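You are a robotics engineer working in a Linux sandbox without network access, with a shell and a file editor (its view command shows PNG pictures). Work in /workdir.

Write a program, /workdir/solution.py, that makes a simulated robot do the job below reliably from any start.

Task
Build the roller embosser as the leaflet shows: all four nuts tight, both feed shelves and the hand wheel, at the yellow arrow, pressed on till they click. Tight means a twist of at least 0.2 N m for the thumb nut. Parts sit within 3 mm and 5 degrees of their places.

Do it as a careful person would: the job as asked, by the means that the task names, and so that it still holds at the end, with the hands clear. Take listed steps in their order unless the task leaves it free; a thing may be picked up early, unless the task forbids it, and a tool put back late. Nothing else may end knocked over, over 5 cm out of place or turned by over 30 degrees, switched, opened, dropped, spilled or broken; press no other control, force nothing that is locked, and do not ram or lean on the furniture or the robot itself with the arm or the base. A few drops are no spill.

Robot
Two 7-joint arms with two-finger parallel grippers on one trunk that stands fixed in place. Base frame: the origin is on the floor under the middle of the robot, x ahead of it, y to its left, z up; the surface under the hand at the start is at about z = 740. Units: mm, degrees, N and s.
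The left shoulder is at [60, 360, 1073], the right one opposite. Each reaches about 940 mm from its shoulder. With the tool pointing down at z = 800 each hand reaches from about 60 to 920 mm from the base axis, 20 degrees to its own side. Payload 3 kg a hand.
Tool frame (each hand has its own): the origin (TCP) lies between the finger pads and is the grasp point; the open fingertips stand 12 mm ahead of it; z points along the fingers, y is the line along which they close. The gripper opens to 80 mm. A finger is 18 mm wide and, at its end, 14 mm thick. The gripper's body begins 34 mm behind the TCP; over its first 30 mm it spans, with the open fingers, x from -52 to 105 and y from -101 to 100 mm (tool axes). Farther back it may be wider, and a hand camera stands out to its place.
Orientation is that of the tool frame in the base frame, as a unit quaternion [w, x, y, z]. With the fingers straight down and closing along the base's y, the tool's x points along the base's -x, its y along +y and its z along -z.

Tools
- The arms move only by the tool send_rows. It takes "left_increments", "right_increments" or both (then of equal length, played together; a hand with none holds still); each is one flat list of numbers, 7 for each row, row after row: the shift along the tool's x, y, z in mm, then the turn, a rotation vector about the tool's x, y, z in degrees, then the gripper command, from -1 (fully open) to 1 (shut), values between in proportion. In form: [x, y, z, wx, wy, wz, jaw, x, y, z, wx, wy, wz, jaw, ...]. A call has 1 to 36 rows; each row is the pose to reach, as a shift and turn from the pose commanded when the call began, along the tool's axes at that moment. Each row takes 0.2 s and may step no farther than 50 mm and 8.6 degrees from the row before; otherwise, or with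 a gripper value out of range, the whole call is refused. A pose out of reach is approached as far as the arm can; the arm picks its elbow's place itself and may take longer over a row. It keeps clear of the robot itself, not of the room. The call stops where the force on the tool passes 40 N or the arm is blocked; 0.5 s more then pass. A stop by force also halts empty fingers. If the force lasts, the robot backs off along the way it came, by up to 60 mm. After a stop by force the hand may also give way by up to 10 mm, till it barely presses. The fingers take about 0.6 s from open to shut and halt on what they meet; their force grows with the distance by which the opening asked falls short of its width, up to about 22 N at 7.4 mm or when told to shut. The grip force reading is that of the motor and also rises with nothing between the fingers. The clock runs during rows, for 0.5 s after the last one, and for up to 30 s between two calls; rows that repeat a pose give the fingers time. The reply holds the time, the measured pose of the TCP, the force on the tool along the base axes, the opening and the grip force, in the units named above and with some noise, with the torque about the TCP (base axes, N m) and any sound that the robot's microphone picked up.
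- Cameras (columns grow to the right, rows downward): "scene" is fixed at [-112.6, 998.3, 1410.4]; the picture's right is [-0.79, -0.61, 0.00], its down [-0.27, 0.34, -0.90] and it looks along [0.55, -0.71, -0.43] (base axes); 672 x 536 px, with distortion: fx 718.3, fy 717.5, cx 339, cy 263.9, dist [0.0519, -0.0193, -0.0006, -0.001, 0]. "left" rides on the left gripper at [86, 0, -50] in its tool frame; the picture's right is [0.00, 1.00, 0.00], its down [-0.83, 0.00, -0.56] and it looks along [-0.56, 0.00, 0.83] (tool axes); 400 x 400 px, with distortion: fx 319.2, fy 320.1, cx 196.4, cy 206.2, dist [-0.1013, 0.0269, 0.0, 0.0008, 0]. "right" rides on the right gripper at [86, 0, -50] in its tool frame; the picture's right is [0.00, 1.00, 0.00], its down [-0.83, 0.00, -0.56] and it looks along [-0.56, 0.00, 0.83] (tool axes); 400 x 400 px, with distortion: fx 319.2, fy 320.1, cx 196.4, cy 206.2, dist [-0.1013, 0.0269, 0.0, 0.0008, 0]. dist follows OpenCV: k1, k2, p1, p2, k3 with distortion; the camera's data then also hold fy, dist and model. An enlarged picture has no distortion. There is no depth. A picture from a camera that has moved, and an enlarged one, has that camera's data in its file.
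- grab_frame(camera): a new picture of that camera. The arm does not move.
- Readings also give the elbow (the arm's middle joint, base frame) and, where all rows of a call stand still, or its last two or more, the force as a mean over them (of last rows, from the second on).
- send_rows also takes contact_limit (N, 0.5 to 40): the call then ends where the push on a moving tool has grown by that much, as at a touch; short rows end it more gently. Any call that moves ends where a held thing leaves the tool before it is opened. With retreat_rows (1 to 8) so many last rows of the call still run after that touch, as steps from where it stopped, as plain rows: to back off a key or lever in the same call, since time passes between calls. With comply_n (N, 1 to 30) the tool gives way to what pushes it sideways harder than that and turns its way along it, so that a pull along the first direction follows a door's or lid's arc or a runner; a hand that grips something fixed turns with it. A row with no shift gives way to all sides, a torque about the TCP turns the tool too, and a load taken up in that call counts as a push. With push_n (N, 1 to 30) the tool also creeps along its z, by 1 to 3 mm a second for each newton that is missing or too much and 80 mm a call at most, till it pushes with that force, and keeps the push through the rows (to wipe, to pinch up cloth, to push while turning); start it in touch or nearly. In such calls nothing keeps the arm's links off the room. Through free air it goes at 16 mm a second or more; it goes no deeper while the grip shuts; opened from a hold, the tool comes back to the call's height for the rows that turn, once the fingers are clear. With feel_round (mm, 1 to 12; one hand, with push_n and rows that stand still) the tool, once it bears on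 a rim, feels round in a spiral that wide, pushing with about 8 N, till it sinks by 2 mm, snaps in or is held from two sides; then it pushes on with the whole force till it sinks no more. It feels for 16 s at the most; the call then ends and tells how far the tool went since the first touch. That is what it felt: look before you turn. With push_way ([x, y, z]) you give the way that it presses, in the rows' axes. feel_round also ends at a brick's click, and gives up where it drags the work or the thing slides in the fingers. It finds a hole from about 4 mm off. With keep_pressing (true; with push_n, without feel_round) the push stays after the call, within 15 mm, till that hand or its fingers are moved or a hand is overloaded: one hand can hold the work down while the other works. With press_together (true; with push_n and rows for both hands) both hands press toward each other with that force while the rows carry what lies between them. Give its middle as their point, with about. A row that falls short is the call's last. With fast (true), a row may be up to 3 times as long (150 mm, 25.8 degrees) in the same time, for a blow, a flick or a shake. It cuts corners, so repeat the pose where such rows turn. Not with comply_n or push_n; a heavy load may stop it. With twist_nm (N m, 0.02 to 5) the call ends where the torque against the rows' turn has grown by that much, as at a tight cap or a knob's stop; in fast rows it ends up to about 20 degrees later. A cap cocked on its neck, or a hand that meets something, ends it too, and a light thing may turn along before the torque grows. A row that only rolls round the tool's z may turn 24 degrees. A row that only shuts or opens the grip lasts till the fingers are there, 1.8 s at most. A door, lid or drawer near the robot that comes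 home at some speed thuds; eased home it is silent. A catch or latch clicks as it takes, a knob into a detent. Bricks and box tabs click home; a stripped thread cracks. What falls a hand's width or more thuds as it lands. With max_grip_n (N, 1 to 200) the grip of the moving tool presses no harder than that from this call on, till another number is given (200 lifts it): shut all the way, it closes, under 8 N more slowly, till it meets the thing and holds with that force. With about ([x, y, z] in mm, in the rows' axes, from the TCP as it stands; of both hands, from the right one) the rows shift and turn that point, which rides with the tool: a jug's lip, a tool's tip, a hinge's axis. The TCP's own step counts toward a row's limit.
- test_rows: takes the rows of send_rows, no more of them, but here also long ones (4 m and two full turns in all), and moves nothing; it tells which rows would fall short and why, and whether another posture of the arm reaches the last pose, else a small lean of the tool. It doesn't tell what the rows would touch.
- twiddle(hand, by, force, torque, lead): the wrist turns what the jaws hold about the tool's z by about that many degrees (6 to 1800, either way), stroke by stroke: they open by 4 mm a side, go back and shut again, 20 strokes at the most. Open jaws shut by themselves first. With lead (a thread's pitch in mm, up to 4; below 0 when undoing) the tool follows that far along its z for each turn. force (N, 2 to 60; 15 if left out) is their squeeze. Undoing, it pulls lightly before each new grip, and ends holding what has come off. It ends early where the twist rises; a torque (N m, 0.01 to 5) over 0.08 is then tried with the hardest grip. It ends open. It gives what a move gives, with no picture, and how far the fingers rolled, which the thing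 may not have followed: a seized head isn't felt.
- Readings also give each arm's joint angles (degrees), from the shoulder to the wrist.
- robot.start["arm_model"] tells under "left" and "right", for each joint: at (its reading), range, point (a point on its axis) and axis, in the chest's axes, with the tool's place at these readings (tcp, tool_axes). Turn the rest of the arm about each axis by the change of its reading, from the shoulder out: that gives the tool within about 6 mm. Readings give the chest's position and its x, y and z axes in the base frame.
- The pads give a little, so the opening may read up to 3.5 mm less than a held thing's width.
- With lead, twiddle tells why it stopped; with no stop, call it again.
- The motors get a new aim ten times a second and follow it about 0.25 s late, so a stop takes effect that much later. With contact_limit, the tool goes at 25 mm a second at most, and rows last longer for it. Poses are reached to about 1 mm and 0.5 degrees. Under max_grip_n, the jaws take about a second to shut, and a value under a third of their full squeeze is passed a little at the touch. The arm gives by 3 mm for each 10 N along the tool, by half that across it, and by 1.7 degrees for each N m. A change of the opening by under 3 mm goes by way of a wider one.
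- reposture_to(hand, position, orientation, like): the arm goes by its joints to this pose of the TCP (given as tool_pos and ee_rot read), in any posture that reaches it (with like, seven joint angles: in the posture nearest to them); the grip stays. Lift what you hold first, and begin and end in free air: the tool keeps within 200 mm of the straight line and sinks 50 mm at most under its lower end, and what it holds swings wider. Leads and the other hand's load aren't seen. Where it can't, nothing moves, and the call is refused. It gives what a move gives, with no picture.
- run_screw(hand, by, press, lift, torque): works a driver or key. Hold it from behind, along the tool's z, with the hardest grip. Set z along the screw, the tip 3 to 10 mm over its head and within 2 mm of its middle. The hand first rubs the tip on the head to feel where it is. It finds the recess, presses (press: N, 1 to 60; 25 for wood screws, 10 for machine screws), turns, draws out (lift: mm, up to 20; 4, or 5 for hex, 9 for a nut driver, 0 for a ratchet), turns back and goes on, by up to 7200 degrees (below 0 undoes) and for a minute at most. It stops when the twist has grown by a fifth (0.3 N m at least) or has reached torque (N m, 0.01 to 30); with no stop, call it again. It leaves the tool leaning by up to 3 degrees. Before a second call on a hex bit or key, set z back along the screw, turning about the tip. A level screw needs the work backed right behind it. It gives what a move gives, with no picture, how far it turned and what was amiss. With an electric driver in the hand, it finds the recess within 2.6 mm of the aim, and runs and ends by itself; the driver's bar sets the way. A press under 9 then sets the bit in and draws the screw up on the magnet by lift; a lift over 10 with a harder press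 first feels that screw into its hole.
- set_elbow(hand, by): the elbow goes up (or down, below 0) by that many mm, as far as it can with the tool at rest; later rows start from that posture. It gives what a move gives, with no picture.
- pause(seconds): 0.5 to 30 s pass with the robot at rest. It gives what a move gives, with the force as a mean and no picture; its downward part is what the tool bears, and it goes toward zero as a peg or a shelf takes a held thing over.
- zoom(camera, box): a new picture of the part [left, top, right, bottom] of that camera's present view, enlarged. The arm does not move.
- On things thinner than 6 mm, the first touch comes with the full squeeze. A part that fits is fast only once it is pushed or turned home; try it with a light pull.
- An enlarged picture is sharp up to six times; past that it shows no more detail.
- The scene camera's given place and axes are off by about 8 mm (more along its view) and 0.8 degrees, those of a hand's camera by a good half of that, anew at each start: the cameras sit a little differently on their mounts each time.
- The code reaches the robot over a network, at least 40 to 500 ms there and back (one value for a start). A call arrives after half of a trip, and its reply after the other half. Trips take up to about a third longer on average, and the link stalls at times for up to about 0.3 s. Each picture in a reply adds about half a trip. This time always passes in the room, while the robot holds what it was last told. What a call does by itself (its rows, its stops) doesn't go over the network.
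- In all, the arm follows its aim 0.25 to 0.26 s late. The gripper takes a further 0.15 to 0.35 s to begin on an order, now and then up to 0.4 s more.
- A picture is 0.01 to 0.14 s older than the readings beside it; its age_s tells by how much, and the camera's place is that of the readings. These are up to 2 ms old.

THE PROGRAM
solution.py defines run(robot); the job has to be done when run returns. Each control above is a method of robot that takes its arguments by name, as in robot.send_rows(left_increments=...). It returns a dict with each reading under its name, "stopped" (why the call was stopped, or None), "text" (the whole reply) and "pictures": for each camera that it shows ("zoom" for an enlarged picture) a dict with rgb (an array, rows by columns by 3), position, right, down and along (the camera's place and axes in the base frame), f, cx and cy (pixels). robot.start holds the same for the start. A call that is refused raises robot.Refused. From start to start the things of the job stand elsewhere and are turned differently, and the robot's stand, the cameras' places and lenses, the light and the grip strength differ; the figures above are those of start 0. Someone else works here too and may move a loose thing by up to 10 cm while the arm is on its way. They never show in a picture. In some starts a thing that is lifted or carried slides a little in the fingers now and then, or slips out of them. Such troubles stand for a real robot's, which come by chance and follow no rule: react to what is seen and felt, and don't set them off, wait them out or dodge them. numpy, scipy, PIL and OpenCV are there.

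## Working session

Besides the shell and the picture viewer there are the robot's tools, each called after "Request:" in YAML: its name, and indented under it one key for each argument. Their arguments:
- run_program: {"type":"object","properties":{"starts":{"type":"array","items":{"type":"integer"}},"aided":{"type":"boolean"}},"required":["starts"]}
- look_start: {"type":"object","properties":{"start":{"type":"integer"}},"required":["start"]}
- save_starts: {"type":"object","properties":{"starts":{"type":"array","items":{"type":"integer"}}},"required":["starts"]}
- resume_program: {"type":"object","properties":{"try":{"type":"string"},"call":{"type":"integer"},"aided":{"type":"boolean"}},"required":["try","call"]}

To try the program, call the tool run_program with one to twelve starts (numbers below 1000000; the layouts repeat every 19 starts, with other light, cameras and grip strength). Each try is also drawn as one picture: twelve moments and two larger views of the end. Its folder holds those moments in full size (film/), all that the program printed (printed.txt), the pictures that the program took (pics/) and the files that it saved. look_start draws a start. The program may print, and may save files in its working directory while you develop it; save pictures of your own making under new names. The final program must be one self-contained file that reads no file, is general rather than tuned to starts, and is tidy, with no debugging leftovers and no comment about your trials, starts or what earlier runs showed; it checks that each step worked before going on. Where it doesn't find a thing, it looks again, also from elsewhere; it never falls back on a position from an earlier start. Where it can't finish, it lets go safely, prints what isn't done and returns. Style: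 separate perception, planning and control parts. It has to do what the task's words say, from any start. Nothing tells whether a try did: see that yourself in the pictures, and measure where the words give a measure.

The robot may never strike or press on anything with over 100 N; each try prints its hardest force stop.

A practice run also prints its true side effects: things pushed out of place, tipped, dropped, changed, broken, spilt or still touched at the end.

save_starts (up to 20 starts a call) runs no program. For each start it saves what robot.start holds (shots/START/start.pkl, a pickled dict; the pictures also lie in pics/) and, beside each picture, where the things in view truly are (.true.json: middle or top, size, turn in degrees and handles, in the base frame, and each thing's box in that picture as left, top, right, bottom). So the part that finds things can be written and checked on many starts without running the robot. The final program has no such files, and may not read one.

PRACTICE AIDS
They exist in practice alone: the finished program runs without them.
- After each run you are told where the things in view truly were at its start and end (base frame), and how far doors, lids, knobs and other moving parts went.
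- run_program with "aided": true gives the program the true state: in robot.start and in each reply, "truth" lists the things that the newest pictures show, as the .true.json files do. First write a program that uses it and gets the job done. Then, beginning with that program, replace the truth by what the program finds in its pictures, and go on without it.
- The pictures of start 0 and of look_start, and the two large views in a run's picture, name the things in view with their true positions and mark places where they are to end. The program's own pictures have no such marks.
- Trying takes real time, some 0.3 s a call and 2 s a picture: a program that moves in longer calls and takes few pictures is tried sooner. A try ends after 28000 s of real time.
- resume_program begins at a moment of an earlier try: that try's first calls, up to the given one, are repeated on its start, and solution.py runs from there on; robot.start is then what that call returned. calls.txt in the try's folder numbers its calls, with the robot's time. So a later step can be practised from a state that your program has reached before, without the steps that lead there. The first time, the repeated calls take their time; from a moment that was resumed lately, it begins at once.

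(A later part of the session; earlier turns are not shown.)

```bash
cd /workdir; cat src/c_vision.py
```

```text
from b_parts import *  # module

# ======================================================================
# Perception: pictures, fitting a part's edges, searching the table
# ======================================================================

# Ranges of warmth, greenness (log ratios, the table being zero) and
# log brightness against the picture's median.
ANY = (-9, 9)
COLOURS = {
    "base": ((-9, -0.16), (-0.02, 9), ANY),
    "black": ((-0.25, 0.5), (-0.16, 0.07), (-9, -0.45)),
    "white": ((-0.02, 0.3), (-0.08, 0.015), (-0.45, 9)),
    "red": ((0.55, 9), (-9, -0.2), ANY),
    "grey": ((-0.25, 0.22), (-0.1, 0.01), (-1.2, 0.15)),
    "pink": ((0.0, 0.7), (-9, -0.12), ANY),
    "shelf": ((0.12, 0.38), (-0.02, 0.07), (-0.45, 9)),
    "bridge": ((-0.15, 0.3), (-0.1, 0.01), ANY),
    "nut": ((0.62, 9), (0.08, 9), ANY),
    "wheel": ((-0.25, 0.5), (-0.16, 0.07), (-9, -0.4)),
    "board": ((0.32, 0.75), (-0.04, 0.09), (-0.8, 9)),
    "leaflet": ((0.05, 0.3), (-0.08, -0.005), (-0.3, 9)),
}
COLOUR_SLACK = (0.07, 0.035, 0.25)


def tones(rgb):
    log = np.log(cv2.GaussianBlur(rgb.astype(np.float32), (0, 0), 1.0) + 4)
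    r, g, b = cv2.split(log)
    return np.dstack([r - b, g - (r + b) / 2, (r + g + b) / 3])


def sample(image, pixels):
    pixels = pixels.astype(np.float32)
    return cv2.remap(image, pixels[..., 0], pixels[..., 1], cv2.INTER_LINEAR)


class Camera:
    """What is learnt about one camera: its error on the mount and its colour cast."""

    def __init__(self):
        self.error = np.eye(4)
        self.cast = np.zeros(2)

    def balance(self, pictures):
        t = np.vstack([tones(p.rgb)[::3, ::3].reshape(-1, 3) for p in pictures])
        t = t[(np.abs(t[:, 0]) < 0.22) & (np.abs(t[:, 1] - 0.02) < 0.06) & (t[:, 2] > 4.2)]
        if len(t) > 500:
            self.cast = np.array([np.percentile(t[:, 0], 40), np.median(t[:, 1])])


class Picture:
    def __init__(self, data, camera, opening):
        self.rgb, self.camera = data["rgb"], camera
        axes = np.column_stack([data["right"], data["down"], data["along"]])
        self.reported = pose(data["position"], Rotation.from_matrix(axes).as_matrix())
        tool = self.reported @ inverse(MOUNT)
        self.fingers = [s.moved(tool) for s in hand_shape(round(opening)).solids[:6]]
        self.focal = np.array([data["f"], data.get("fy", data["f"])])
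        self.centre = np.array([data["cx"], data["cy"]])
        self.dist = np.array(data.get("dist", np.zeros(5)), float)
        self.size = np.array(self.rgb.shape[1::-1])
        r, g, b = cv2.split(cv2.GaussianBlur(self.rgb.astype(np.float32), (0, 0), 0.8))
        light = (r + g + b) / 3
        self.features = np.dstack([light, 1.2 * (r - b), 2.0 * (g - (r + b) / 2)])
        scale = 8 * (cv2.GaussianBlur(light, (0, 0), 4)[..., None] + 20)
        self.gx = cv2.Sobel(self.features, -1, 1, 0) / scale
        self.gy = cv2.Sobel(self.features, -1, 0, 1) / scale
        self._likeness = {}

    @property
    def place(self):
        return self.reported @ self.camera.error

    def project(self, points):
        """Pixels and depths of points in the base frame."""
        place = self.place
        q = (points - place[:3, 3]) @ place[:3, :3]
        depth = np.maximum(q[..., 2], 1.0)
        x, y = np.clip(q[..., 0] / depth, -2, 2), np.clip(q[..., 1] / depth, -2, 2)
        if self.dist.any():
            k1, k2, p1, p2, k3 = self.dist
            r = x * x + y * y
            x, y = (x * k + 2 * p1 * x * y + p2 * (r + 2 * x * x),
                    y * k + p1 * (r + 2 * y * y) + 2 * p2 * x * y)
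        return np.stack([x, y], -1) * self.focal + self.centre, depth

    def on_level(self, pixels, z):
        """Where the rays through pixels meet the level plane at height z."""
        matrix = np.array([[self.focal[0], 0, self.centre[0]], [0, self.focal[1], self.centre[1]], [0, 0, 1]])
        flat = cv2.undistortPoints(np.asarray(pixels, float).reshape(-1, 1, 2), matrix, self.dist)[:, 0]
        rays = np.column_stack([flat, np.ones(len(flat))]) @ self.place[:3, :3].T
        eye = self.place[:3, 3]
        return eye + rays * ((z - eye[2]) / np.minimum(rays[:, 2:], -0.05))

    def holds(self, pixels, margin=3):
        return ((pixels > margin) & (pixels < self.size - 1 - margin)).all(-1)

    def shows(self, points, blinds=()):
        seen = self.holds(self.project(points)[0])
        eye = self.place[:3, 3]
        for solid in self.fingers + list(blinds):
            if seen.any():
                seen[seen] = ~solid.hides(eye, points[seen], skin=-0.5)
        return seen

    def likeness(self, colour):
        """For each pixel, from 0 to 1, how well it has the named colour."""
        if colour not in self._likeness:
            t = tones(self.rgb)
            t -= np.r_[self.camera.cast, np.percentile(t[..., 2], 60)].astype(np.float32)
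            like = np.ones(t.shape[:2], np.float32)
            for i, (low, high) in enumerate(COLOURS[colour]):
                inside = np.minimum(t[..., i] - low, high - t[..., i])
                like *= np.clip(0.7 + inside / COLOUR_SLACK[i], 0, 1)
            self._likeness[colour] = like
        return self._likeness[colour]

    def open_view(self):
        """1 where the fingers leave the view free."""
        free = np.ones(self.rgb.shape[:2], np.float32)
        for solid in self.fingers:
            corners = self.project(solid.corners)[0].astype(np.int32)
            cv2.fillConvexPoly(free, cv2.convexHull(corners), 0)
        return cv2.erode(free, np.ones((13, 13)), borderValue=0)

    def find_edges(self, pixels, normals, reach):
        """Offset along each normal to the likeliest edge, and that edge's strength from 0 to 1."""
        steps = np.linspace(-1, 1, 2 * int(np.clip(3 * reach, 5, 24)) + 1) * max(2 * reach, 2.5)
        track = pixels[:, None] + steps[None, :, None] * normals[:, None]
        gx, gy = sample(self.gx, track), sample(self.gy, track)
        nx, ny = normals.astype(np.float32).T[:, :, None, None]
        across = np.sqrt(((gx * nx + gy * ny) ** 2).sum(2))
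        along = np.sqrt(((gy * nx - gx * ny) ** 2).sum(2))
        peak = across > 2 * along
        peak[:, 1:-1] &= (across[:, 1:-1] >= across[:, :-2]) & (across[:, 1:-1] > across[:, 2:])
        peak[:, [0, -1]] = False
        merit = peak * across / (across + 0.06) * np.exp(-0.5 * (steps / reach) ** 2)
        i, k = np.arange(len(pixels)), merit.argmax(1).clip(1, len(steps) - 2)
        a, b, c = across[i, k - 1], across[i, k], across[i, k + 1]
        shift = ((a - c) / np.minimum(2 * (a + c - 2 * b), -1e-9)).clip(-1, 1)
        return steps[k] + shift * (steps[1] - steps[0]), peak[i, k] * b * b / (b * b + 0.03 ** 2)


class Match:
    """A shape's visible edge points, each paired with an edge in one picture."""

    def __init__(self, picture, shape, place, reach, blinds=()):
        self.picture = picture
        local, tangents = shape.visible_edges(apply(inverse(place), picture.place[:3, 3]))
        points = apply(place, local)
        pixels, depth = picture.project(points)
        run = picture.project(points + 0.1 * tangents @ place[:3, :3].T)[0] - pixels
        share = np.linalg.norm(run, axis=1) * 10 * depth / picture.focal[0]
        seen = picture.shows(points, blinds) & (share > 0.3)
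        self.local, self.count = local[seen], int(seen.sum())
        self.share = self.count / max(1, np.count_nonzero(share > 0.3))
        if self.count:
            self.pixel_mm = depth[seen].mean() / picture.focal[0]
            self.normals = unit(run[seen])[:, ::-1] * (-1, 1)
            self.reach = max(reach / self.pixel_mm, 1.3)
            self.miss, self.strength = picture.find_edges(pixels[seen], self.normals, self.reach)
            self.found = pixels[seen] + self.miss[:, None] * self.normals
            spacing = shape.pitch * share[seen] / self.pixel_mm
            apart = pixels[seen, None] - pixels[seen]
            across = (apart * self.normals[:, None]).sum(2) ** 2
            lengthwise = ((apart ** 2).sum(2) - across) / np.maximum(spacing, 2)[:, None] ** 2
            crowd = np.exp(-across / 4 - np.pi * lengthwise).sum(1)
            self.length = np.maximum(spacing, 2) * self.pixel_mm / crowd

    def equations(self, place):
        """Points, the way each should move, by how many mm, and the weight of that."""
        points = apply(place, self.local)
        pixels, depth = self.picture.project(points)
        miss = ((self.found - pixels) * self.normals).sum(1)
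        flat = (pixels - self.picture.centre) / self.picture.focal
        ways = np.column_stack([self.normals, -(self.normals * flat).sum(1)]) @ self.picture.place[:3, :3].T
        weight = self.strength / (1 + (2 * self.miss / self.reach) ** 2)
        weight *= min(1, 40 / self.count) / (0.3 ** 2 + (0.5 * self.pixel_mm) ** 2)
        return points, ways, miss * depth / self.picture.focal[0], weight

    def agreement(self):
        """How well each point lies on an edge, from 0 to 1."""
        return self.strength * np.exp(-0.5 * (self.miss / max(1.0, 0.45 / self.pixel_mm)) ** 2)


def stiffness(shift, degrees, axes=np.eye(3)):
    """The weight of a prior with these spreads along and about the given axes."""
    spread = np.r_[np.ones(3) * shift, np.radians(np.ones(3) * degrees)]
    frame = np.kron(np.eye(2), axes)
    return frame @ np.diag(spread ** -2.0) @ frame.T


LOOSE = stiffness(8, 12)
FLAT = stiffness((30, 30, 0.3), (0.05, 0.05, 20))


def fit(shape, start, pictures, prior=LOOSE, reaches=(4, 3, 2, 1.2, 0.8, 0.5), blinds=()):
    """Moves a shape till its edges lie on those of the pictures. Gives the pose and its quality."""
    place = start
    for reach in reaches:
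        lhs, rhs = prior.copy(), prior @ offset(place, start)
        for match in (Match(p, shape, place, reach, blinds) for p in pictures):
            if match.count:
                points, ways, miss, weight = match.equations(place)
                rows = np.hstack([ways, np.cross(points - place[:3, 3], ways)])
                lhs += rows.T @ (rows * weight[:, None])
                rhs += rows.T @ (weight * miss)
        place = nudged(place, np.linalg.solve(lhs, rhs))
    return place, quality(shape, place, pictures, blinds)


def support(shape, place, pictures, blinds=()):
    """The share of a shape's visible edges that the pictures bear out, and their length in mm."""
    matches = [m for m in (Match(p, shape, place, 0.6, blinds) for p in pictures) if m.count > 8]
    if not matches:
        return 0.0, 0.0
    shares = [m.share for m in matches]
    return (float(np.average([np.average(m.agreement(), weights=m.length) for m in matches], weights=shares)),
            float(np.average([m.length.sum() for m in matches], weights=shares)))


def quality(shape, place, pictures, blinds=()):
    return support(shape, place, pictures, blinds)[0]


def calibrate(sightings, base):
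    """Finds the hand cameras' errors on their mounts, and the base's pose, from the base as
    seen in several pictures. Each sighting is a picture and the pose fitted in it alone."""
    shape, start = SHAPES["base"], base
    cameras = list(dict.fromkeys(p.camera for p, _ in sightings))
    prior = block_diag(stiffness((50, 50, 0.5), (0.05, 0.05, 20)), *[stiffness(6, 0.7)] * len(cameras))
    matches = [Match(p, shape, alone, 1.0) for p, alone in sightings]
    for reach in (None, None, 2.0, 1.2, 0.8, 0.6, 0.6):
        if reach:
            matches = [Match(p, shape, base, reach) for p, _ in sightings]
        lhs = prior.copy()
        rhs = prior @ np.concatenate([offset(base, start), *(offset(c.error, np.eye(4)) for c in cameras)])
        for match in (m for m in matches if m.count):
            points, ways, miss, weight = match.equations(base)
            axes, eye = match.picture.reported[:3, :3], match.picture.place[:3, 3]
            rows = np.zeros((match.count, len(cameras) + 1, 6))
            rows[:, 0] = np.hstack([ways, np.cross(points - base[:3, 3], ways)])
            rows[:, 1 + cameras.index(match.picture.camera)] = -np.hstack([ways @ axes, np.cross(points - eye, ways) @ axes])
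            rows = rows.reshape(match.count, -1)
            lhs += rows.T @ (rows * weight[:, None])
            rhs += rows.T @ (weight * miss)
        steps = np.linalg.solve(lhs, rhs).reshape(-1, 6)
        base = nudged(base, steps[0])
        for camera, step in zip(cameras, steps[1:]):
            camera.error = nudged(camera.error, step)
    return base, quality(shape, base, [p for p, _ in sightings])


class Stencil:
    """What a shape, lying one way up, shows from above: level edges and points of its top."""

    def __init__(self, shape, R, highest=105):
        corners = np.vstack([s.corners for s in shape.solids]) @ R.T
        self.R, self.rise = R, -corners[:, 2].min()
        points, tangents = shape.edges(R.T @ EZ * 1000)
        keep = (np.abs(tangents @ R[2]) < 0.5) & (points @ R[2] + self.rise < highest)
        for lean in (EX, -EX, EY, -EY):
            for solid in shape.solids:
                keep &= ~solid.hides(R.T @ (EZ + 0.12 * lean) * 1000, points, skin=0.4)
        chosen = np.flatnonzero(keep)
        chosen = chosen[np.linspace(0, len(chosen) - 1, min(len(chosen), 64)).astype(int)]
        self.points, self.tangents = points[chosen] @ R.T, tangents[chosen] @ R.T
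        tops = surface(shape, R.T @ EZ * 1000) @ R.T
        tops = tops[tops[:, 2] + self.rise < highest]
        self.tops = tops[np.linspace(0, len(tops) - 1, min(len(tops), 14)).astype(int)]


def surface(shape, eye):
    """Points spread over the part of a shape's surface that faces the eye."""
    spots = []
    for solid in shape.solids:
        low, high = solid.corners.min(0), solid.corners.max(0)
        count = int(np.clip(np.prod(np.sort(high - low)[1:]) / 40, 2, 60))
        spread = (np.arange(1, count + 1)[:, None] * (0.8192, 0.6710, 0.5497)) % 1
        inner = low + (high - low) * (0.12 + 0.76 * spread)
        inner = inner[solid.distance(inner) < 0]
        slope = unit(eye - inner) @ solid.normals.T
        room = solid.limits - inner @ solid.normals.T
        spots.append(inner + unit(eye - inner) * np.where(slope > 1e-6, room / np.maximum(slope, 1e-6), 1e9).min(1)[:, None])
    spots = np.vstack(spots)
    for solid in shape.solids:
        spots = spots[~solid.hides(eye, spots)]
    return spots


def colour_share(shape, place, pictures, colour, blinds=()):
    """The share of a shape's visible surface that has the named colour."""
    values = []
    for p in pictures:
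        spots = apply(place, surface(shape, apply(inverse(place), p.place[:3, 3])))
        spots = spots[p.shows(spots, blinds)]
        if len(spots):
            values.append(sample(p.likeness(colour), p.project(spots)[0][None])[0])
    return float(np.concatenate(values).mean()) if values else 0.0


class Sweep:
    """Level edges and colours that the pictures agree on, layer by layer above the table."""

    CELL, LAYER, WAYS, BORDER = 2.5, 4.0, 8, 88

    def __init__(self, pictures, low, high):
        self.corner = np.asarray(low, float)[:2] - self.BORDER * self.CELL
        self.inner = np.ceil((np.asarray(high, float)[:2] - np.asarray(low, float)[:2]) / self.CELL).astype(int)
        self.cells = self.inner + 2 * self.BORDER
        self.views = []
        for p in pictures:
            power = (p.gx ** 2 + p.gy ** 2).sum(2)
            self.views.append((p, p.open_view(), power / (power + 0.04 ** 2)))
        self._maps, self._edges, self._colours = {}, {}, {}

    def _rectified(self, layer):
        """For each picture: its window of cells, its pixel for each cell, and its weight there."""
        if layer not in self._maps:
            z, found = layer * self.LAYER, []
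            for p, free, strength in self.views:
                rim = p.on_level(list(itertools.product(*np.linspace(0, p.size, 3).T)), z)[:, :2]
                a, b = (np.clip((e - self.corner) / self.CELL, 0, self.cells).astype(int)
                        for e in (rim.min(0), rim.max(0)))
                if (b - a).min() < 4:
                    continue
                xy = (np.mgrid[a[0]:b[0], a[1]:b[1]].transpose(1, 2, 0)) * self.CELL + self.corner
                pixels, depth = p.project(np.dstack([xy, np.full(xy.shape[:2], z)]))
                steep = (p.place[2, 3] - z) / np.hypot(np.linalg.norm(xy - p.place[:2, 3], axis=2), p.place[2, 3] - z)
                weight = sample(free, pixels) * np.minimum(p.focal[0] / depth, 1.5) ** 2 * steep ** 3
                window = np.s_[a[0]:b[0], a[1]:b[1]]
                found.append((p, strength, window, pixels.astype(np.float32), weight.astype(np.float32)))
            total = np.full(self.cells, 0.02, np.float32)
            for _, _, window, _, weight in found:
                total[window] += weight
            self._maps[layer] = [(*v[:4], v[4] / total[v[2]]) for v in found]
        return self._maps[layer]

    def edges(self, layer):
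        if layer not in self._edges:
            layers = np.zeros((self.WAYS, *self.cells), np.float32)
            for p, strength, window, pixels, weight in self._rectified(layer):
                fine = cv2.resize(pixels, None, fx=2, fy=2)
                flat = cv2.GaussianBlur(sample(p.features, fine), (0, 0), 0.7)
                gx, gy = cv2.Sobel(flat, -1, 0, 1), cv2.Sobel(flat, -1, 1, 0)
                ones = np.ones((1, 3))
                c, s = cv2.transform(gy * gy - gx * gx, ones), cv2.transform(-2 * gx * gy, ones)
                gain = sample(strength, fine) / (c * c + s * s + 1e-6)
                for k in range(self.WAYS):
                    a = 2 * np.pi * k / self.WAYS
                    along = np.maximum(cv2.addWeighted(c, np.cos(a), s, np.sin(a), 0), 0)
                    wide = cv2.dilate(along * along * gain, np.ones((3, 3)))
                    layers[k][window] += weight * cv2.resize(wide, weight.shape[::-1], interpolation=cv2.INTER_AREA)
            self._edges[layer] = [(255 * (e - 0.6 * cv2.blur(e, (7, 7))).clip(0, 1)).astype(np.uint8) for e in layers]
        return self._edges[layer]

    def colour(self, layer, name):
        if (layer, name) not in self._colours:
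            total = np.zeros(self.cells, np.float32)
            for p, _, window, pixels, weight in self._rectified(layer):
                total[window] += weight * sample(p.likeness(name), pixels)
            self._colours[layer, name] = (255 * total).astype(np.uint8)
        return self._colours[layer, name]

    def _gather(self, planes, points):
        total = np.zeros(self.inner, np.uint16)
        steps = np.rint(points[:, :2] / self.CELL).astype(int).clip(-self.BORDER, self.BORDER) + self.BORDER
        for plane, (i, j) in zip(planes, steps):
            total += plane[i:i + self.inner[0], j:j + self.inner[1]]
        return total.astype(np.float32) / (255 * len(planes))

    def search(self, stencil, colour, yaws, heights, count):
        """The best places for a stencil whose origin is at one of the heights, as (score, pose)."""
        best, which = np.zeros(self.inner, np.float32), np.zeros(self.inner, int)
        trials = list(itertools.product(yaws, heights))
        for n, (yaw, z) in enumerate(trials):
            R = turn(EZ, yaw)
            points, tangents, tops = stencil.points @ R.T, stencil.tangents @ R.T, stencil.tops @ R.T
            ways = np.rint(np.arctan2(tangents[:, 1], tangents[:, 0]) / np.pi * self.WAYS).astype(int) % self.WAYS
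            layers = np.rint((points[:, 2] + z) / self.LAYER).astype(int)
            score = self._gather([self.edges(a)[k] for a, k in zip(layers, ways)], points)
            layers = 2 * np.rint((tops[:, 2] + z) / self.LAYER / 2).astype(int)
            score *= self._gather([self.colour(a, colour) for a in layers], tops)
            which[score > best] = n
            np.maximum(best, score, out=best)
        found = []
        while len(found) < count and best.max() > 0.03:
            i, j = np.unravel_index(best.argmax(), best.shape)
            yaw, z = trials[which[i, j]]
            xy = self.corner + (np.array([i, j]) + self.BORDER) * self.CELL
            found.append((float(best[i, j]), pose((*xy, z), turn(EZ, yaw) @ stencil.R)))
            best[max(0, i - 7):i + 8, max(0, j - 7):j + 8] = 0
        return found
```

```bash
cd /workdir; cat src/d_finding.py
```

```text
from c_vision import *  # module

# Scores from which a fit is worth a closer look, and from which it is believed.
PLAUSIBLE, CONVINCING = 0.3, 0.42
FINE = (2.5, 1.8, 1.2, 0.8, 0.5, 0.4)


class Thing:
    """Something on the table, with its pose and how well the pictures bear it out."""

    def __init__(self, kind, place, score=1.0, evidence=0.0, troubles=0):
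        self.kind, self.place, self.score, self.evidence = kind, place, score, evidence
        self.troubles = troubles
        self.shape = SHAPES[kind]
        self.solids = [s.moved(place) for s in self.shape.solids]
        self.middle = place[:3, 3]

    def overlaps(self, other, depth=4.0):
        for a, b in ((self, other), (other, self)):
            points = np.vstack([apply(a.place, a.shape.points), [s.middle for s in a.solids]])
            if any((s.distance(points) < -depth).any() for s in b.solids):
                return True
        return np.linalg.norm(self.middle - other.middle) < 12

    def bottom(self):
        return min(s.corners[:, 2].min() for s in self.solids)


def solids_of(things):
    return [s for thing in things for s in thing.solids]


def squared_up(kind, place):
    """The same pose of a round or reversible part, with its own z as near upward as can be."""
    R = place[:3, :3]
    if kind in ("grey", "pink", "wheel") and abs(R[2, 0]) < 0.9:
        y = unit(np.cross(EZ, R[:, 0]))
        R = np.column_stack([R[:, 0], y, np.cross(R[:, 0], y)])
    elif kind == "nut" and abs(R[2, 2]) < 0.9:
        y = unit(np.cross(R[:, 2], EZ))
        R = np.column_stack([np.cross(y, R[:, 2]), y, R[:, 2]])
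    elif kind == "red" and R[2, 2] < 0:
        R = R @ turn(EY, 180)
    return pose(place[:3, 3], R)


STENCILS = {kind: [Stencil(SHAPES[kind], swing(up, EZ)) for up, _ in ways] for kind, ways in RESTS.items()}


def best_views(pictures, point, count=4):
    """The pictures that show a point from nearest."""
    showing = [p for p in pictures if p.shows(point[None])[0]]
    return sorted(showing, key=lambda p: np.linalg.norm(p.place[:3, 3] - point) / p.focal[0])[:count]


def yellowness(points, facing, pictures, blinds=()):
    """How far the pictures show a patch as yellow: from -1 (not at all) to 1, and 0 if unseen."""
    votes = []
    for p in pictures:
        slant = unit(p.place[:3, 3] - points[0]) @ facing
        seen = points[p.shows(points, blinds)]
        if slant > 0.1 and len(seen):
            votes.append(slant * (2 * sample(p.likeness("nut"), p.project(seen)[0][None]).mean() - 1))
    return sum(votes) / max(1.0, np.abs(votes).sum())


def arrow_seen(place, pictures, blinds=()):
    return yellowness(apply(place, (ARROW + 2 * ARROW.mean(0)) / 3), EZ, pictures, blinds)


def right_way_round(kind, place, pictures, blinds=()):
    """Turns the base or the wheel end for end if its yellow mark shows at the other end."""
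    def mark(T):
        if kind == "base":
            return arrow_seen(T, pictures, blinds)
        return yellowness(apply(T, ring(9.2 * EX, EX, 9.5, 8)), T[:3, 0], pictures, blinds)

    return max((place, place @ pose(R=turn(EZ, 180))), key=mark)


def rated(kind, place, pictures, blinds):
    share, length = support(SHAPES[kind], place, pictures, blinds)
    trust = colour_share(SHAPES[kind], place, pictures, kind, blinds) ** 0.5
    trust *= (1 if len(pictures) > 1 else 0.85) * (1 if place[2, 2] > 0.9 else 0.9)
    return Thing(kind, place, share * trust, (share - 0.25) * length * trust)


def examine(kind, guess, pictures, others, askew=True):
    """Fits a thing near a guess of its pose; a loose part may lie a little askew."""
    shape = SHAPES[kind]
    if kind not in KIT:
        place = fit(shape, guess, pictures, FLAT, (10, 8, 5, 3, 2, 1))[0]
        if kind == "leaflet":
            place = max((place @ pose((0, y, 0)) for y in range(-60, 61, 6)),
                        key=lambda T: fit(LEAFLET_ENDS, T, pictures, FLAT, (3, 1.5))[1])
        return rated(kind, place, pictures, ())
    pictures = best_views(pictures, guess[:3, 3])
    blinds = [s for s in solids_of(others) if s.distance(guess[:3, 3]) < 120]
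    place, score = fit(shape, guess, pictures, blinds=blinds)
    if askew and 0.33 < score < 0.6:
        for axis in (EX, EY, -EX, -EY):
            other = fit(shape, nudged(guess, np.r_[ORIGIN, 0.2 * axis]), pictures, blinds=blinds)
            if other[1] > score + 0.02:
                place, score = other
    place = squared_up(kind, place)
    if kind == "wheel":
        place = right_way_round(kind, place, pictures, blinds)
    return rated(kind, place, pictures, blinds)


def candidates(kind, sweep, pictures, others, count, highest):
    """Fitted poses for things of a kind, from the best places of a sweep."""
    guesses = []
    for stencil, (_, period) in zip(STENCILS[kind], RESTS[kind]):
        size = np.linalg.norm(stencil.points[:, :2], axis=1).max()
        yaws = np.linspace(0, period, int(np.ceil(period / min(15, 250 / size))), endpoint=False)
        if kind == "leaflet":
            yaws = yaws[np.cos(np.radians(yaws)) > 0.8]
        floors = np.arange(0, highest + 5 * (kind in ("grey", "pink")) + 1, 4) if kind in KIT else np.zeros(1)
        guesses += sweep.search(stencil, kind, yaws, TABLE_Z + stencil.rise + floors, count)
    filled = [s for s in solids_of(others) if s.radius > 20]
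    guesses = [(score, g) for score, g in guesses if all(s.distance(g[:3, 3]) > -2 for s in filled)]
    guesses.sort(key=lambda g: -g[0])
    found = [examine(kind, guess, pictures, others) for _, guess in guesses[:3 * count]]
    return [t for t in found if t.score > PLAUSIBLE and t.bottom() > TABLE_Z - 7]


def find(wanted, pictures, low, high, others, highest=BOARD_THICKNESS, mistakes=()):
    """Up to the wanted number of each kind within a rectangle of the table. Where
    two readings claim the same room, the one that explains more edges wins."""
    sweep = Sweep(pictures, low, high)
    pool = [t for kind, n in wanted.items()
            for t in candidates(kind, sweep, pictures, others, n + 2 if kind in KIT else 4 * n, highest)]
    pool = [t for t in pool if t.score > CONVINCING + 0.1
            or all(m.kind != t.kind or np.linalg.norm(m.middle - t.middle) > 12 for m in mistakes)]
    found = []
    for thing in sorted(pool, key=lambda t: -t.evidence):
        room = wanted[thing.kind] > sum(t.kind == thing.kind for t in found)
        rivals = found + [t for t in others if t.kind != "board"]
        if thing.kind == "board":
            room &= all(t.kind != "board" or np.linalg.norm(t.middle - thing.middle) > 240 for t in found)
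        elif any(t.kind != "board" and thing.overlaps(t) for t in rivals):
            continue
        if room:
            found.append(thing)
    return found


def find_again(thing, pictures, others):
    """A thing as new pictures show it near its last known pose, or None."""
    kind = thing.kind
    if not best_views(pictures, thing.middle):
        return None
    found = [examine(kind, thing.place, pictures, others)]
    if found[0].score < 0.6:
        floor = max(BOARD_THICKNESS, thing.bottom() - TABLE_Z + 4)
        found += find({kind: 1}, pictures, thing.middle - 40, thing.middle + 40, others, floor)
    best = max(found, key=lambda t: t.score)
    if kind == "nut" and (best.score < 0.7 or best.place[2, 2] < 0.95):
        for tilt, yaw in [(0, 0), (180, 0), *itertools.product((25, 52, 90, 128), range(0, 360, 30))]:
            found.append(examine(kind, pose(best.middle, turn(EZ, yaw) @ turn(EY, tilt)), pictures, others, False))
    return max(found, key=lambda t: t.score * (t.bottom() > TABLE_Z - 4))


def confirmed(thing, pictures, latest, others):
    """A thing's pose with one more picture to go by, or None if that no longer shows it there."""
    blinds = [s for s in solids_of(others) if s.distance(thing.middle) < 120]
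    place = fit(thing.shape, thing.place, [latest], stiffness(2, 3), FINE, blinds)[0]
    if rated(thing.kind, place, [latest], blinds).score < PLAUSIBLE or gap(place, thing.place)[0] > 5:
        return None
    return fit(thing.shape, thing.place, [*pictures, latest, latest], stiffness(2, 3), FINE, blinds)[0]


def sight_base(picture, low, high, blinds=()):
    """The base's pose as one picture alone shows it within a rectangle of the table, or None."""
    prior = stiffness(8, (0.5, 0.5, 5))
    guesses = Sweep([picture], low, high).search(STENCILS["base"][0], "base", np.arange(0, 180, 3), [TABLE_Z], 2)
    fits = [fit(SHAPES["base"], guess, [picture], prior, blinds=blinds) for _, guess in guesses]
    place, score = max(fits, key=lambda f: f[1], default=(None, 0))
    if score < 0.5:
        return None
    place = right_way_round("base", place, [picture], blinds)
    return place if arrow_seen(place, [picture], blinds) > 0.2 else None


def levelled(place):
    return pose((*place[:2, 3], TABLE_Z), turn(EZ, heading(place[:3, 0])))


class Scene:
    """What is known of the table: the base with its fitted parts, and the things around it."""

    def __init__(self):
        self.base = None
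        self.fitted = []
        self.furniture = []
        self.loose = []
        self.cradles = []

    def machine(self):
        if self.base is None:
            return []
        return [Thing("base", self.base)] + [Thing(kind, self.base @ seat) for kind, seat in self.fitted]

    def things(self, without=None):
        return self.machine() + self.furniture + [t for t in self.loose if t is not without]

    def free_seats(self, kind):
        taken = [seat[:3, 3] for k, seat in self.fitted if k == kind]
        return [pose(p) for p in SEATS[kind] if all(np.linalg.norm(p - q) > 15 for q in taken)]

    def wanted(self):
        return {kind: len(self.free_seats(kind)) for kind in KIT if self.free_seats(kind)}

    def neighbours(self, thing, radius):
        """The loose things near one, the nearest first."""
        near = [(t.shape.distance(apply(inverse(t.place), thing.middle[None])), t) for t in self.loose if t is not thing]
        return [t for distance, t in sorted(near, key=lambda n: n[0]) if distance < radius]

    def refresh(self, pictures, centre):
        """Refits the loose things round one as far as the pictures show them."""
        for old in self.neighbours(centre, 120):
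            if old.kind != "nut" and len(best_views(pictures, old.middle)) > 1:
                new = examine(old.kind, old.place, pictures, self.things(without=old))
                if new.score > max(CONVINCING, old.score - 0.1):
                    new.troubles = old.troubles
                    self.loose[self.loose.index(old)] = new

    def track_base(self, pictures, held=()):
        """Refits the base in new pictures. Tells whether it shows where it was expected."""
        blinds = solids_of(self.machine()[1:] + list(held) + self.loose)
        prior = stiffness((1.5, 1.5, 0.2), (0.02, 0.02, 0.5))
        place, score = fit(SHAPES["base"], self.base, pictures, prior, (3, 2, 1.2, 0.8, 0.5), blinds)
        if score > 0.45:
            self.base = place
        return score > 0.45

    def locate_base(self, pictures):
        """Searches for the base near where it stood. Tells whether it was found."""
        before, middle = self.base, self.base[:3, 3]
        guesses = Sweep(pictures, middle - 130, middle + 130).search(
            STENCILS["base"][0], "base", heading(before[:3, 0]) + np.arange(-60, 61, 3), [TABLE_Z], 3)
        for _, guess in guesses:
            self.base = fit(SHAPES["base"], guess, pictures, FLAT)[0]
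            if self.track_base(pictures):
                return True
        self.base = before
        return False


def held_pose(kind, expected, tool, picture):
    """Fits a part that is in the fingers; it can only have slid or swung in the plane of the pads."""
    prior = stiffness((3, 0.8, 3), (0.7, 4, 0.7), tool[:3, :3])
    place, score = fit(SHAPES[kind], expected, [picture], prior, FINE)
    if score < 0.55:
        for x, z, swung in itertools.product((-6, 0, 6), (0, 6), (-10, 0, 10)):
            guess = tool @ pose((x, 0, z), turn(EY, swung)) @ inverse(tool) @ expected
            other = fit(SHAPES[kind], guess, [picture], prior, FINE)
            if other[1] > score + 0.07:
                place, score = other
    return place, score


def part_at_seat(scene, kind, seat, pictures):
    """The best reading of a part that is on its seat, or has stopped short of it."""
    way, length = (EX, 20) if kind == "wheel" else (EZ, POST_TOP + 22 - seat[2, 3])
    prior = stiffness(1.2 + 4 * way, 4 - 2.5 * way, scene.base[:3, :3])
    blinds, best = solids_of(scene.things()), None
    for short in np.arange(0, length, 5):
        place = fit(SHAPES[kind], scene.base @ shifted(seat, short * way), pictures, prior, FINE, blinds)[0]
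        part = rated(kind, place, pictures, blinds)
        if best is None or part.score > best.score + 0.06:
            best = part
    return best


def is_seated(part, place, slack=0.0):
    x, y, z = apply(inverse(place), part.middle)
    return np.hypot(x, y) < 3.2 + slack and -4 - slack < z < 2.3 + slack and gap(part.place, place)[1] < 4.5 + slack
```

```bash
cd /workdir; cat src/e_planning.py
```

```text
from d_finding import *  # module

# ======================================================================
# Planning: reach, clearance, viewpoints, grasps and places to set down
# ======================================================================

DOWN = np.diag([-1.0, 1.0, -1.0])
SKYLINE = TABLE_Z + 125
STANDOFF = 45.0
POKE_GAP = 8.0
NUT_GRIP = 7.0


def facing(yaw, tilt=0.0):
    """The tool pointing down, turned by yaw, its camera lowered by tilt."""
    return turn(EZ, yaw) @ turn(EY, tilt) @ DOWN


def raised(T, rise):
    return shifted(T, rise * EZ)


def backed(tool, distance):
    return shifted(tool, -distance * tool[:3, 2])


class Reach:
    """The measures of one arm, for judging tool poses and for the ways between them."""

    UPPER_ARM, FOREARM, WRIST_OFFSET, WRIST_TO_TCP = 326.6, 392.8, 88.0, 207.0

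    def __init__(self, sign):
        self.sign, self.shoulder = sign, np.array([60.0, 360.0 * sign, 1073.0])

    def posture(self, tools):
        """With the elbow up: shoulder-to-wrist distance, and the wrist's twist, bend and roll."""
        x, z = tools[..., :3, 0], tools[..., :3, 2]
        flange = tools[..., :3, 3] - self.WRIST_TO_TCP * z - self.shoulder
        radial = unit(flange * (1, 1, 0))
        out = unit(radial - z * dot(radial, z)[..., None])
        for _ in range(3):
            wrist = flange - self.WRIST_OFFSET * out
            span = np.linalg.norm(wrist, axis=-1)
            spread = (self.FOREARM ** 2 + span ** 2 - self.UPPER_ARM ** 2) / (2 * self.FOREARM * span)
            slope = (np.arcsin(wrist[..., 2] / span) - np.arccos(spread.clip(-1, 1)) - 0.21)[..., None]
            forearm = unit(wrist * (1, 1, 0)) * np.cos(slope) + EZ * np.sin(slope)
            out = unit(forearm - z * dot(forearm, z)[..., None])
            out = out * np.where(dot(out, radial) < 0, -1, 1)[..., None]
        twist = angle(np.cross(out, z), np.cross(EZ, radial))
        bend = np.degrees(np.arctan2(dot(forearm, out), dot(forearm, z)))
        roll = self.sign * np.degrees(np.arctan2(dot(np.cross(out, x), z), -dot(out, x)))
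        return span, twist, bend, (roll + 225) % 360 - 225

    def strain(self, tools):
        """How awkward tool poses are for the arm; infinite where it can't take them."""
        span, twist, bend, roll = self.posture(tools)
        cost = (np.maximum(span - 640, 0) / 35) ** 2 + (np.maximum(320 - span, 0) / 45) ** 2
        cost = cost + (twist / 60) ** 2 + (np.maximum(25 - bend, 0) / 25) ** 2
        cost = cost + (np.abs(roll + 45) / 130) ** 4 + (np.maximum(np.abs(roll + 45) - 135, 0) / 12) ** 2
        possible = (span < 712) & (span > 235) & (bend > -22) & (np.abs(roll + 45) < 157)
        return np.where(possible & (self.sign * tools[..., 1, 3] > -380), cost, np.inf)

    def chart(self, tool):
        """Position, lean and yaw of a pose; the yaw is counted the way the wrist can turn."""
        lean = swing(-EZ, tool[:3, 2])
        yaw = heading(-lean.T @ tool[:3, 0])
        near = heading(tool[:3, 3] - self.shoulder) + self.sign * self.posture(tool)[3]
        return np.r_[tool[:3, 3], rotvec(lean), near + (yaw - near + 180) % 360 - 180]

    def steps(self, poses, stride, degrees=8.2):
        """The way through a list of poses, from the first one on, in steps of limited size."""
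        way = []
        for a, b in itertools.pairwise(map(self.chart, poses)):
            d = b - a
            n = int(np.ceil(max(np.linalg.norm(d[:3]) / stride, (np.linalg.norm(d[3:6]) + abs(d[6])) / degrees, 1e-3)))
            for v in a + np.outer(np.arange(1, n + 1) / n, d):
                way.append(pose(v[:3], Rotation.from_rotvec(v[3:6], degrees=True).as_matrix() @ facing(v[6])))
        return way


def clearance(shape, place, things):
    """Room to spare between a shape and the table and things; below zero it comes too near."""
    points = apply(place, shape.cloud)
    room = points[:, 2].min() - TABLE_Z - 1.2
    low, high = points.min(0) - 25, points.max(0) + 25
    for thing in things:
        theirs = apply(thing.place, thing.shape.cloud)
        if (theirs.min(0) < high).all() and (theirs.max(0) > low).all():
            near = min(thing.shape.distance(apply(inverse(thing.place), points)),
                       shape.distance(apply(inverse(place), theirs)))
            room = min(room, near - {"leaflet": 14.0, "board": 1.2}.get(thing.kind, 2.0))
    return room


def hand_clear(tools, opening, things):
    return all(clearance(hand_shape(round(opening)), tool, things) > 0 for tool in tools)


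def lowest(shape, places):
    """The height of a shape's lowest corner, for one pose or many."""
    corners = np.vstack([s.corners for s in shape.solids])
    return (places[..., 2, :3] @ corners.T).min(-1) + places[..., 2, 3]


def aloft(tool, load=None):
    """The pose lifted, if need be, till the hand and its load pass over the machine."""
    bottom = lowest(hand_shape(80), tool)
    if load is not None:
        bottom = min(bottom, lowest(SHAPES[load[0]], tool @ load[1]))
    return raised(tool, max(0.0, SKYLINE + 14 - bottom))


def route(reach, start, goal, things, load=None):
    """Poses that lead up from the start and across to above the goal, or None.
    A load is the kind of a held part and its pose in the tool frame."""
    a, b = aloft(start, load), aloft(goal, load)
    middle = reach.steps([a, b], 20)
    middle = middle[len(middle) // 2]
    tall = [t for t in things if t.kind == "leaflet"]
    for detour in (None, (0, 0, 50), (-90, 0, 30), (90, 0, 30), (-180, 0, 60), (170, 0, 60)):
        way = [a, b] if detour is None else [a, aloft(shifted(middle, detour), load), b]
        samples = reach.steps(way, 30, 15)[:-1]
        bodies = [(hand_shape(80), T) for T in samples] + [(SHAPES[load[0]], T @ load[1]) for T in samples if load]
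        if all(lowest(s, T) > SKYLINE + 4 and clearance(s, T, tall) > -6 for s, T in bodies):
            if all(225 < reach.posture(T)[0] < 716 for T in samples):
                return way
    return None


def viewpoint(target, distance, yaw, tilt):
    R = facing(yaw, tilt)
    return pose(target - R @ (MOUNT[:3, 3] + distance * MOUNT[:3, 2]), R)


def viewpoints(reach, target, distance, tilt, yaw, things):
    """Tool poses from which the camera sees a target freely, as (cost, pose), the best first."""
    if yaw is None:
        yaw = heading(target - reach.shoulder) - 20 * reach.sign
    options = []
    for more, turned, lean in itertools.product((0, 40, 90), range(-180, 180, 20), (0, -15, 12, -30)):
        tool = viewpoint(target, distance + more, yaw + turned, tilt + lean)
        options.append((float(reach.strain(tool)) + more / 40 + abs(turned) / 50 + abs(lean) / 12, tool))
    blinds = [s for s in solids_of(t for t in things if np.linalg.norm(t.middle - target) > 15)
              if s.distance(target) > 5 and s.radius > 20]
    for cost, tool in sorted((o for o in options if o[0] < np.inf), key=lambda o: o[0]):
        eye = (tool @ MOUNT)[:3, 3]
        if lowest(hand_shape(80), tool) > SKYLINE + 8 and hand_clear([tool], 80, things):
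            if not any(s.hides(eye, target[None], skin=-4)[0] for s in blinds):
                yield cost, tool


def spread_views(reach, target, distance, tilt, yaw, things):
    """Viewpoints of a target whose lines of sight differ well from each other."""
    lines = []
    for _, tool in viewpoints(reach, target, distance, tilt, yaw, things):
        line = (tool @ MOUNT)[:3, 2]
        if all(angle(line, other) > 32 for other in lines):
            lines.append(line)
            yield tool


# Ways to grip: the part's axis that the fingers close along, the width there, the points
# gripped, and how far short of them the TCP stays. Parts are fitted with the first grip.
def along(axis, places, centre=ORIGIN):
    return [centre + np.asarray(axis) * p for p in places]


GRIPS = {
    "black": [(EX, 20, along(EY, (0, 14, -14), 6 * EZ), (4,)), (EY, 74, [ORIGIN], (5, 9, 13)),
              (EZ, 36, along(EY, (15, -15)), (5,))],
    "white": [(EX, 20, along(EY, (0, 14, -14), 3 * EZ), (4,)), (EY, 74, [ORIGIN], (5, 9, 13)),
              (EZ, 30, along(EY, (15, -15)), (5,))],
    "red": [(EX, 20, along(EY, (0, 14, -14)), (8.3, 10.5)), (EY, 74, [ORIGIN], (8.3, 10.5, 13)),
            (EZ, 12, [ORIGIN], (5, 9))],
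    "grey": [(EY, 30, along(EX, (0, 15, -15, 40, -40)), (1, 5))],
    "pink": [(EY, 30, along(EX, (0, 15, -15, 40, -40)), (1, 5))],
    "shelf": [(EX, 6, along(EY, (15, -15, 0), np.array((46, 0, 27))), (8,)),
              (EX, 6, [(46, 8, 0), (46, -8, 0), (46, 0, -20), (46, 8, -20), (46, -8, -20)], (0, 5)),
              (EZ, 3, along(EY, (12, -12), 19.4 * EZ), (0,)), (EY, 50, along(EX, (0, 30), 19.4 * EZ), (5,))],
    "bridge": [(EY, 14, along(EX, (0, 18, -18), 14 * EZ), (6,)), (EZ, 8, along(EY, (22, -22)), (0,)),
               (EY, 74, [ORIGIN], (7,))],
    "nut": [(EY, 25.5, [2 * EZ], (5, 8, 12)), (EZ, 16, [ORIGIN], (4, 11)),
            *((turn(EX, askew) @ EY, 29, [ORIGIN], (6, 12)) for askew in (22, -22, 55, -55))],
    "wheel": [(EY, 54, [ORIGIN], (0, 6, 9)), (EX, 18, [ORIGIN], (8,))],
}
# How far the tool may lean from the vertical when a part is fitted, and how far it had best.
FITTING_LEANS = {"black": (21, 0), "white": (21, 0), "red": (21, 0), "grey": (11, 0), "pink": (11, 0),
                 "shelf": (11, 0), "bridge": (16, 0), "nut": (26, 0), "wheel": (46, 25)}
# How high over its seat a part is lined up, and from how high it may slide home by itself.
HOVER = {"black": 111, "white": 75, "red": 45, "grey": 36, "pink": 36, "shelf": 42, "bridge": 33, "nut": 24}
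SLIDE = {"black": 84, "white": 48, "red": 18, "bridge": 6}


class Grasps:
    """All the ways to hold one kind of part, as tool poses in the part's frame."""

    def __init__(self, kind):
        self.kind = kind
        rows = []
        for n, (axis, width, points, shorts) in enumerate(GRIPS[kind]):
            for (i, point), (j, short) in itertools.product(enumerate(points), enumerate(shorts)):
                for z, y in itertools.product(ring(ORIGIN, axis, 1, 72), (axis, -axis)):
                    tool = pose(point - short * z, np.column_stack([np.cross(y, z), y, z]))
                    end_in_view = kind not in ("grey", "pink") or point @ tool[:3, 0] > -1
                    cost = 0.8 * n + 0.4 * min(i, 3) + 0.6 * j + (width > 70)
                    rows.append((tool, width, n == 0 and end_in_view, cost))
        self.tools, self.widths, self.usual, self.costs = map(np.array, zip(*rows))
        axis = EX if kind == "wheel" else EZ
        turns = {"pink": [0], "nut": range(0, 360, 15), "wheel": range(0, 360, 15)}.get(kind, [0, 180])
        self.symmetries = np.array([pose(R=turn(axis, a)) for a in turns])

    @functools.cache
    def possible(self, n):
        """Whether the fingers, just short of shut, and the hand keep off the rest of the part."""
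        hand, part = hand_shape(round(self.widths[n] + 4)), SHAPES[self.kind]
        return min(hand.distance(apply(inverse(self.tools[n]), part.cloud)),
                   part.distance(apply(self.tools[n], hand.cloud))) > 0.4


GRASPS = {kind: Grasps(kind) for kind in KIT}


class Transfer:
    """One arm takes a thing, whose pose counts as start, and brings it to the pose end."""

    def __init__(self, reach, thing, start, end, grasp, width, opening):
        self.reach, self.thing, self.start, self.end = reach, thing, start, end
        self.grasp, self.width, self.opening = grasp, width, opening
        self.load = (thing.kind, inverse(grasp))

    def way(self, tool, things):
        """All the poses that the tool passes from its present one on, or None."""
        take, leave = self.start @ self.grasp, self.end @ self.grasp
        before = backed(take, STANDOFF)
        there, onward = route(self.reach, tool, before, things), route(self.reach, take, leave, things, self.load)
        return there and onward and [*there, before, take, *onward, leave]

    def holds(self, width):
        """Whether shut fingers that are this far apart have the thing between them."""
        least = 12 if self.thing.kind == "nut" and self.width > 26 else self.width - 4.5
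        return max(least, 0.8) < width < self.width + 2.5


def lean_of(tools):
    return angle(tools[..., :3, 2], -EZ)


def opening_for(take, width, things, thing):
    """The widest opening with which the hand gets to a grasp and up again, or None."""
    way = [backed(take, d) for d in (0, 15, 30, STANDOFF)]
    way += [raised(T, rise) for T in (take, way[-1]) for rise in (20, 50, 90)]
    for opening in dict.fromkeys(min(80, width + more) for more in (18, 12, 8)):
        if hand_clear(way, opening, things) and clearance(hand_shape(round(opening)), take, [thing]) > -1.5:
            return opening
    return None


def transfers(thing, ends, end_costs, reaches, things, fitting):
    """Ways to bring a thing to one of the poses in ends, the easiest first."""
    kind, grasps = thing.kind, GRASPS[thing.kind]
    starts = thing.place @ grasps.symmetries
    takes, leaves = starts[:, None] @ grasps.tools, ends[:, None] @ grasps.tools
    most, best = FITTING_LEANS[kind] if fitting else (56, 0)
    take_costs = np.where(lean_of(takes) < 56, grasps.costs + (lean_of(takes) / 22) ** 2, np.inf)
    leave_costs = np.where((lean_of(leaves) < most) & (grasps.usual | (not fitting)),
                           end_costs[:, None] + (np.abs(lean_of(leaves) - best) / (8 if fitting else 22)) ** 2, np.inf)
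    usable = np.isfinite(take_costs).any(0) & np.isfinite(leave_costs).any(0)
    options = []
    for reach in reaches:
        sides = []
        for tools, costs in ((takes, take_costs), (leaves, leave_costs)):
            costs = np.where(usable, costs, np.inf)
            live = np.isfinite(costs)
            low, high = tools[live], tools[live]
            high[:, 2, 3] = np.maximum(high[:, 2, 3], SKYLINE + 45)
            costs[live] += np.maximum(reach.strain(low), reach.strain(high))
            costs[live] += np.where(lowest(hand_shape(40), low) > TABLE_Z + 1.2, 0, np.inf)
            sides.append(costs)
        for n in np.flatnonzero(usable):
            firsts, lasts = (np.argsort(c[:, n])[:min(12, np.isfinite(c[:, n]).sum())] for c in sides)
            options += [(sides[0][i, n] + sides[1][j, n], reach, n, i, j) for i in firsts for j in lasts]

    @functools.cache
    def opening(n, i):
        return opening_for(takes[i, n], grasps.widths[n], things, Thing(kind, starts[i])) if grasps.possible(n) else None

    @functools.cache
    def can_leave(n, j):
        tool = raised(leaves[j, n], SLIDE.get(kind, 0) * fitting)
        way = [raised(tool, rise) for rise in (0, 15, 40, 80)]
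        way += [backed(tool, d) for d in (15, STANDOFF)] if kind != "wheel" or not fitting else []
        return hand_clear(way, min(80, grasps.widths[n] + 9), things)

    for cost, reach, n, i, j in sorted(options, key=lambda o: o[0])[:20000]:
        if opening(n, i) and can_leave(n, j):
            yield Transfer(reach, thing, starts[i], ends[j], grasps.tools[n], grasps.widths[n], opening(n, i))


def fittings(scene, thing, reaches):
    """Ways to bring a thing straight to one of its free seats."""
    yaws = range(0, 360, 30) if thing.kind == "nut" else [0]
    ends = np.array([scene.base @ seat @ pose(R=turn(EZ, a)) for seat in scene.free_seats(thing.kind) for a in yaws])
    return transfers(thing, ends, np.zeros(len(ends)), reaches, scene.things(without=thing), fitting=True)


def free_spots(scene, thing, radius):
    """Level places on the table or a board with room around them, as (cost, point)."""
    others = scene.things(without=thing)
    outline = ConvexHull(np.vstack([s.corners[:, :2] for s in solids_of(scene.things())])).equations
    grid = np.mgrid[300:800:15, -450:480:15, TABLE_Z + 4:TABLE_Z + 5].reshape(3, -1).T.astype(float)
    grid = grid[(grid[:, :2] @ outline[:, :2].T + outline[:, 2]).max(1) < -radius - 15]
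    room = np.full(len(grid), 130.0)
    for other in others + scene.cradles:
        local = np.abs(apply(inverse(other.place), grid))
        if other.kind == "board":
            outside = (local[:, :2] - (155, 125)).max(1)
            room[np.abs(outside) < radius + 8] = 0
            grid[outside < 0, 2] = TABLE_Z + BOARD_THICKNESS + 4
        else:
            cloud = apply(other.place, other.shape.cloud)
            apart = np.linalg.norm(grid[:, None, :2] - cloud[::4, :2], axis=2).min(1)
            apart[other.shape.solids[0].distance(apply(inverse(other.place), grid)) < 0] = 0
            room = np.minimum(room, apart - radius - 0.4 * min(cloud[:, 2].max() - TABLE_Z, 100))
    spots = []
    while len(spots) < 8 and room.max() > 8:
        i = room.argmax()
        spots.append((40 / (room[i] + 10), grid[i] - 4 * EZ))
        room[np.linalg.norm(grid - grid[i], axis=1) < 70] = 0
    return spots


def resting_poses(scene, thing, up):
    """Poses, and their costs, in which a thing can be set down with one axis of its own upward."""
    shape, level = thing.shape, swing(up, EZ)
    radius = np.linalg.norm((shape.cloud @ level.T)[:, :2], axis=1).max()
    ends, costs = [], []
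    for (cost, spot), yaw in itertools.product(free_spots(scene, thing, radius), range(0, 360, 30)):
        for axis, askew in [(EX, 0)] + list(itertools.product((EX, EY), (7, -7, 14, -14))):
            end = pose(spot, turn(EZ, yaw) @ turn(axis, askew) @ level)
            ends.append(raised(end, spot[2] - lowest(shape, end)))
            costs.append(cost + abs(askew) / 4)
    return np.array(ends).reshape(-1, 4, 4), np.array(costs)


def stagings(scene, thing, reaches, righting=True):
    """Ways to set a thing down elsewhere: the usual way up if that can be done, else
    a quarter turn nearer to that, else as it lies but with more room around it."""
    usual = RESTS[thing.kind][0][0]
    steady = [up for up, _ in RESTS[thing.kind] if np.abs(up).max() == 1]
    steady += [-up for up in steady if abs(up[2]) == 0 and thing.kind not in ("nut", "wheel")]
    present = min(steady, key=lambda up: angle(up, thing.place[2, :3]))
    ups = [present]
    if righting:
        nearer = [up for up in steady if 1 < angle(up, usual) < angle(thing.place[2, :3], usual) - 45]
        ups = [usual] + nearer[:2] + ([present] if angle(present, usual) > 1 else [])
    for up in ups:
        ends, costs = resting_poses(scene, thing, up)
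        if len(ends):
            costs += np.linalg.norm(ends[:, :2, 3] - scene.base[:2, 3], axis=1) / 400
            yield from itertools.islice(transfers(thing, ends, costs, reaches, scene.things(without=thing), False), 12)


def release_height(kind, seated, opening, things):
    """How far above its seated pose the tool has to let go of a part, lest the hand meet the machine."""
    most = SLIDE.get(kind, 0)
    return next((rise for rise in range(0, most, 2) if hand_clear([raised(seated, rise - 3)], opening, things)), most)


def easiest(reaches, tools, usable):
    """Pairs of an arm and one of the tool poses that it can take, the easiest first."""
    options = [(float(max(reach.strain(T), reach.strain(aloft(T)))) + n / 200, reach, T)
               for reach in reaches for n, T in enumerate(tools)]
    for cost, reach, tool in sorted(options, key=lambda o: o[0]):
        if cost < np.inf and usable(tool):
            yield reach, tool


def nut_grips(reaches, place, things):
    tools = [pose(place[:3, 3] + NUT_GRIP * EZ, facing(yaw)) for yaw in range(0, 360, 20)]
    return easiest(reaches, tools, lambda tool: hand_clear([tool], 40, things))


def pokes(reaches, point, way, things):
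    """Tool poses in which the shut fingertips stand just short of a point, to press it along a direction."""
    tip = box((-9.5, 9.5), (-14, 14), (11, 12)).corners
    tools = []
    for lean, yaw in [(0, a) for a in range(0, 360, 10)] if way[2] < -0.5 else itertools.product((25, 35), (0, 180)):
        R = turn(np.cross(way, EZ), lean) @ facing(heading(way) + yaw) if lean else facing(yaw)
        depth = tip @ R.T @ way
        tools.append(pose(point - POKE_GAP * way - R @ tip[depth > depth.max() - 0.3].mean(0), R))

    def usable(tool):
        ahead = POKE_GAP + 2 if way[2] < -0.5 else 3
        return hand_clear([tool, shifted(tool, ahead * way), raised(tool, 25), raised(tool, 50)], 0, things)

    return easiest(reaches, tools, usable)
```

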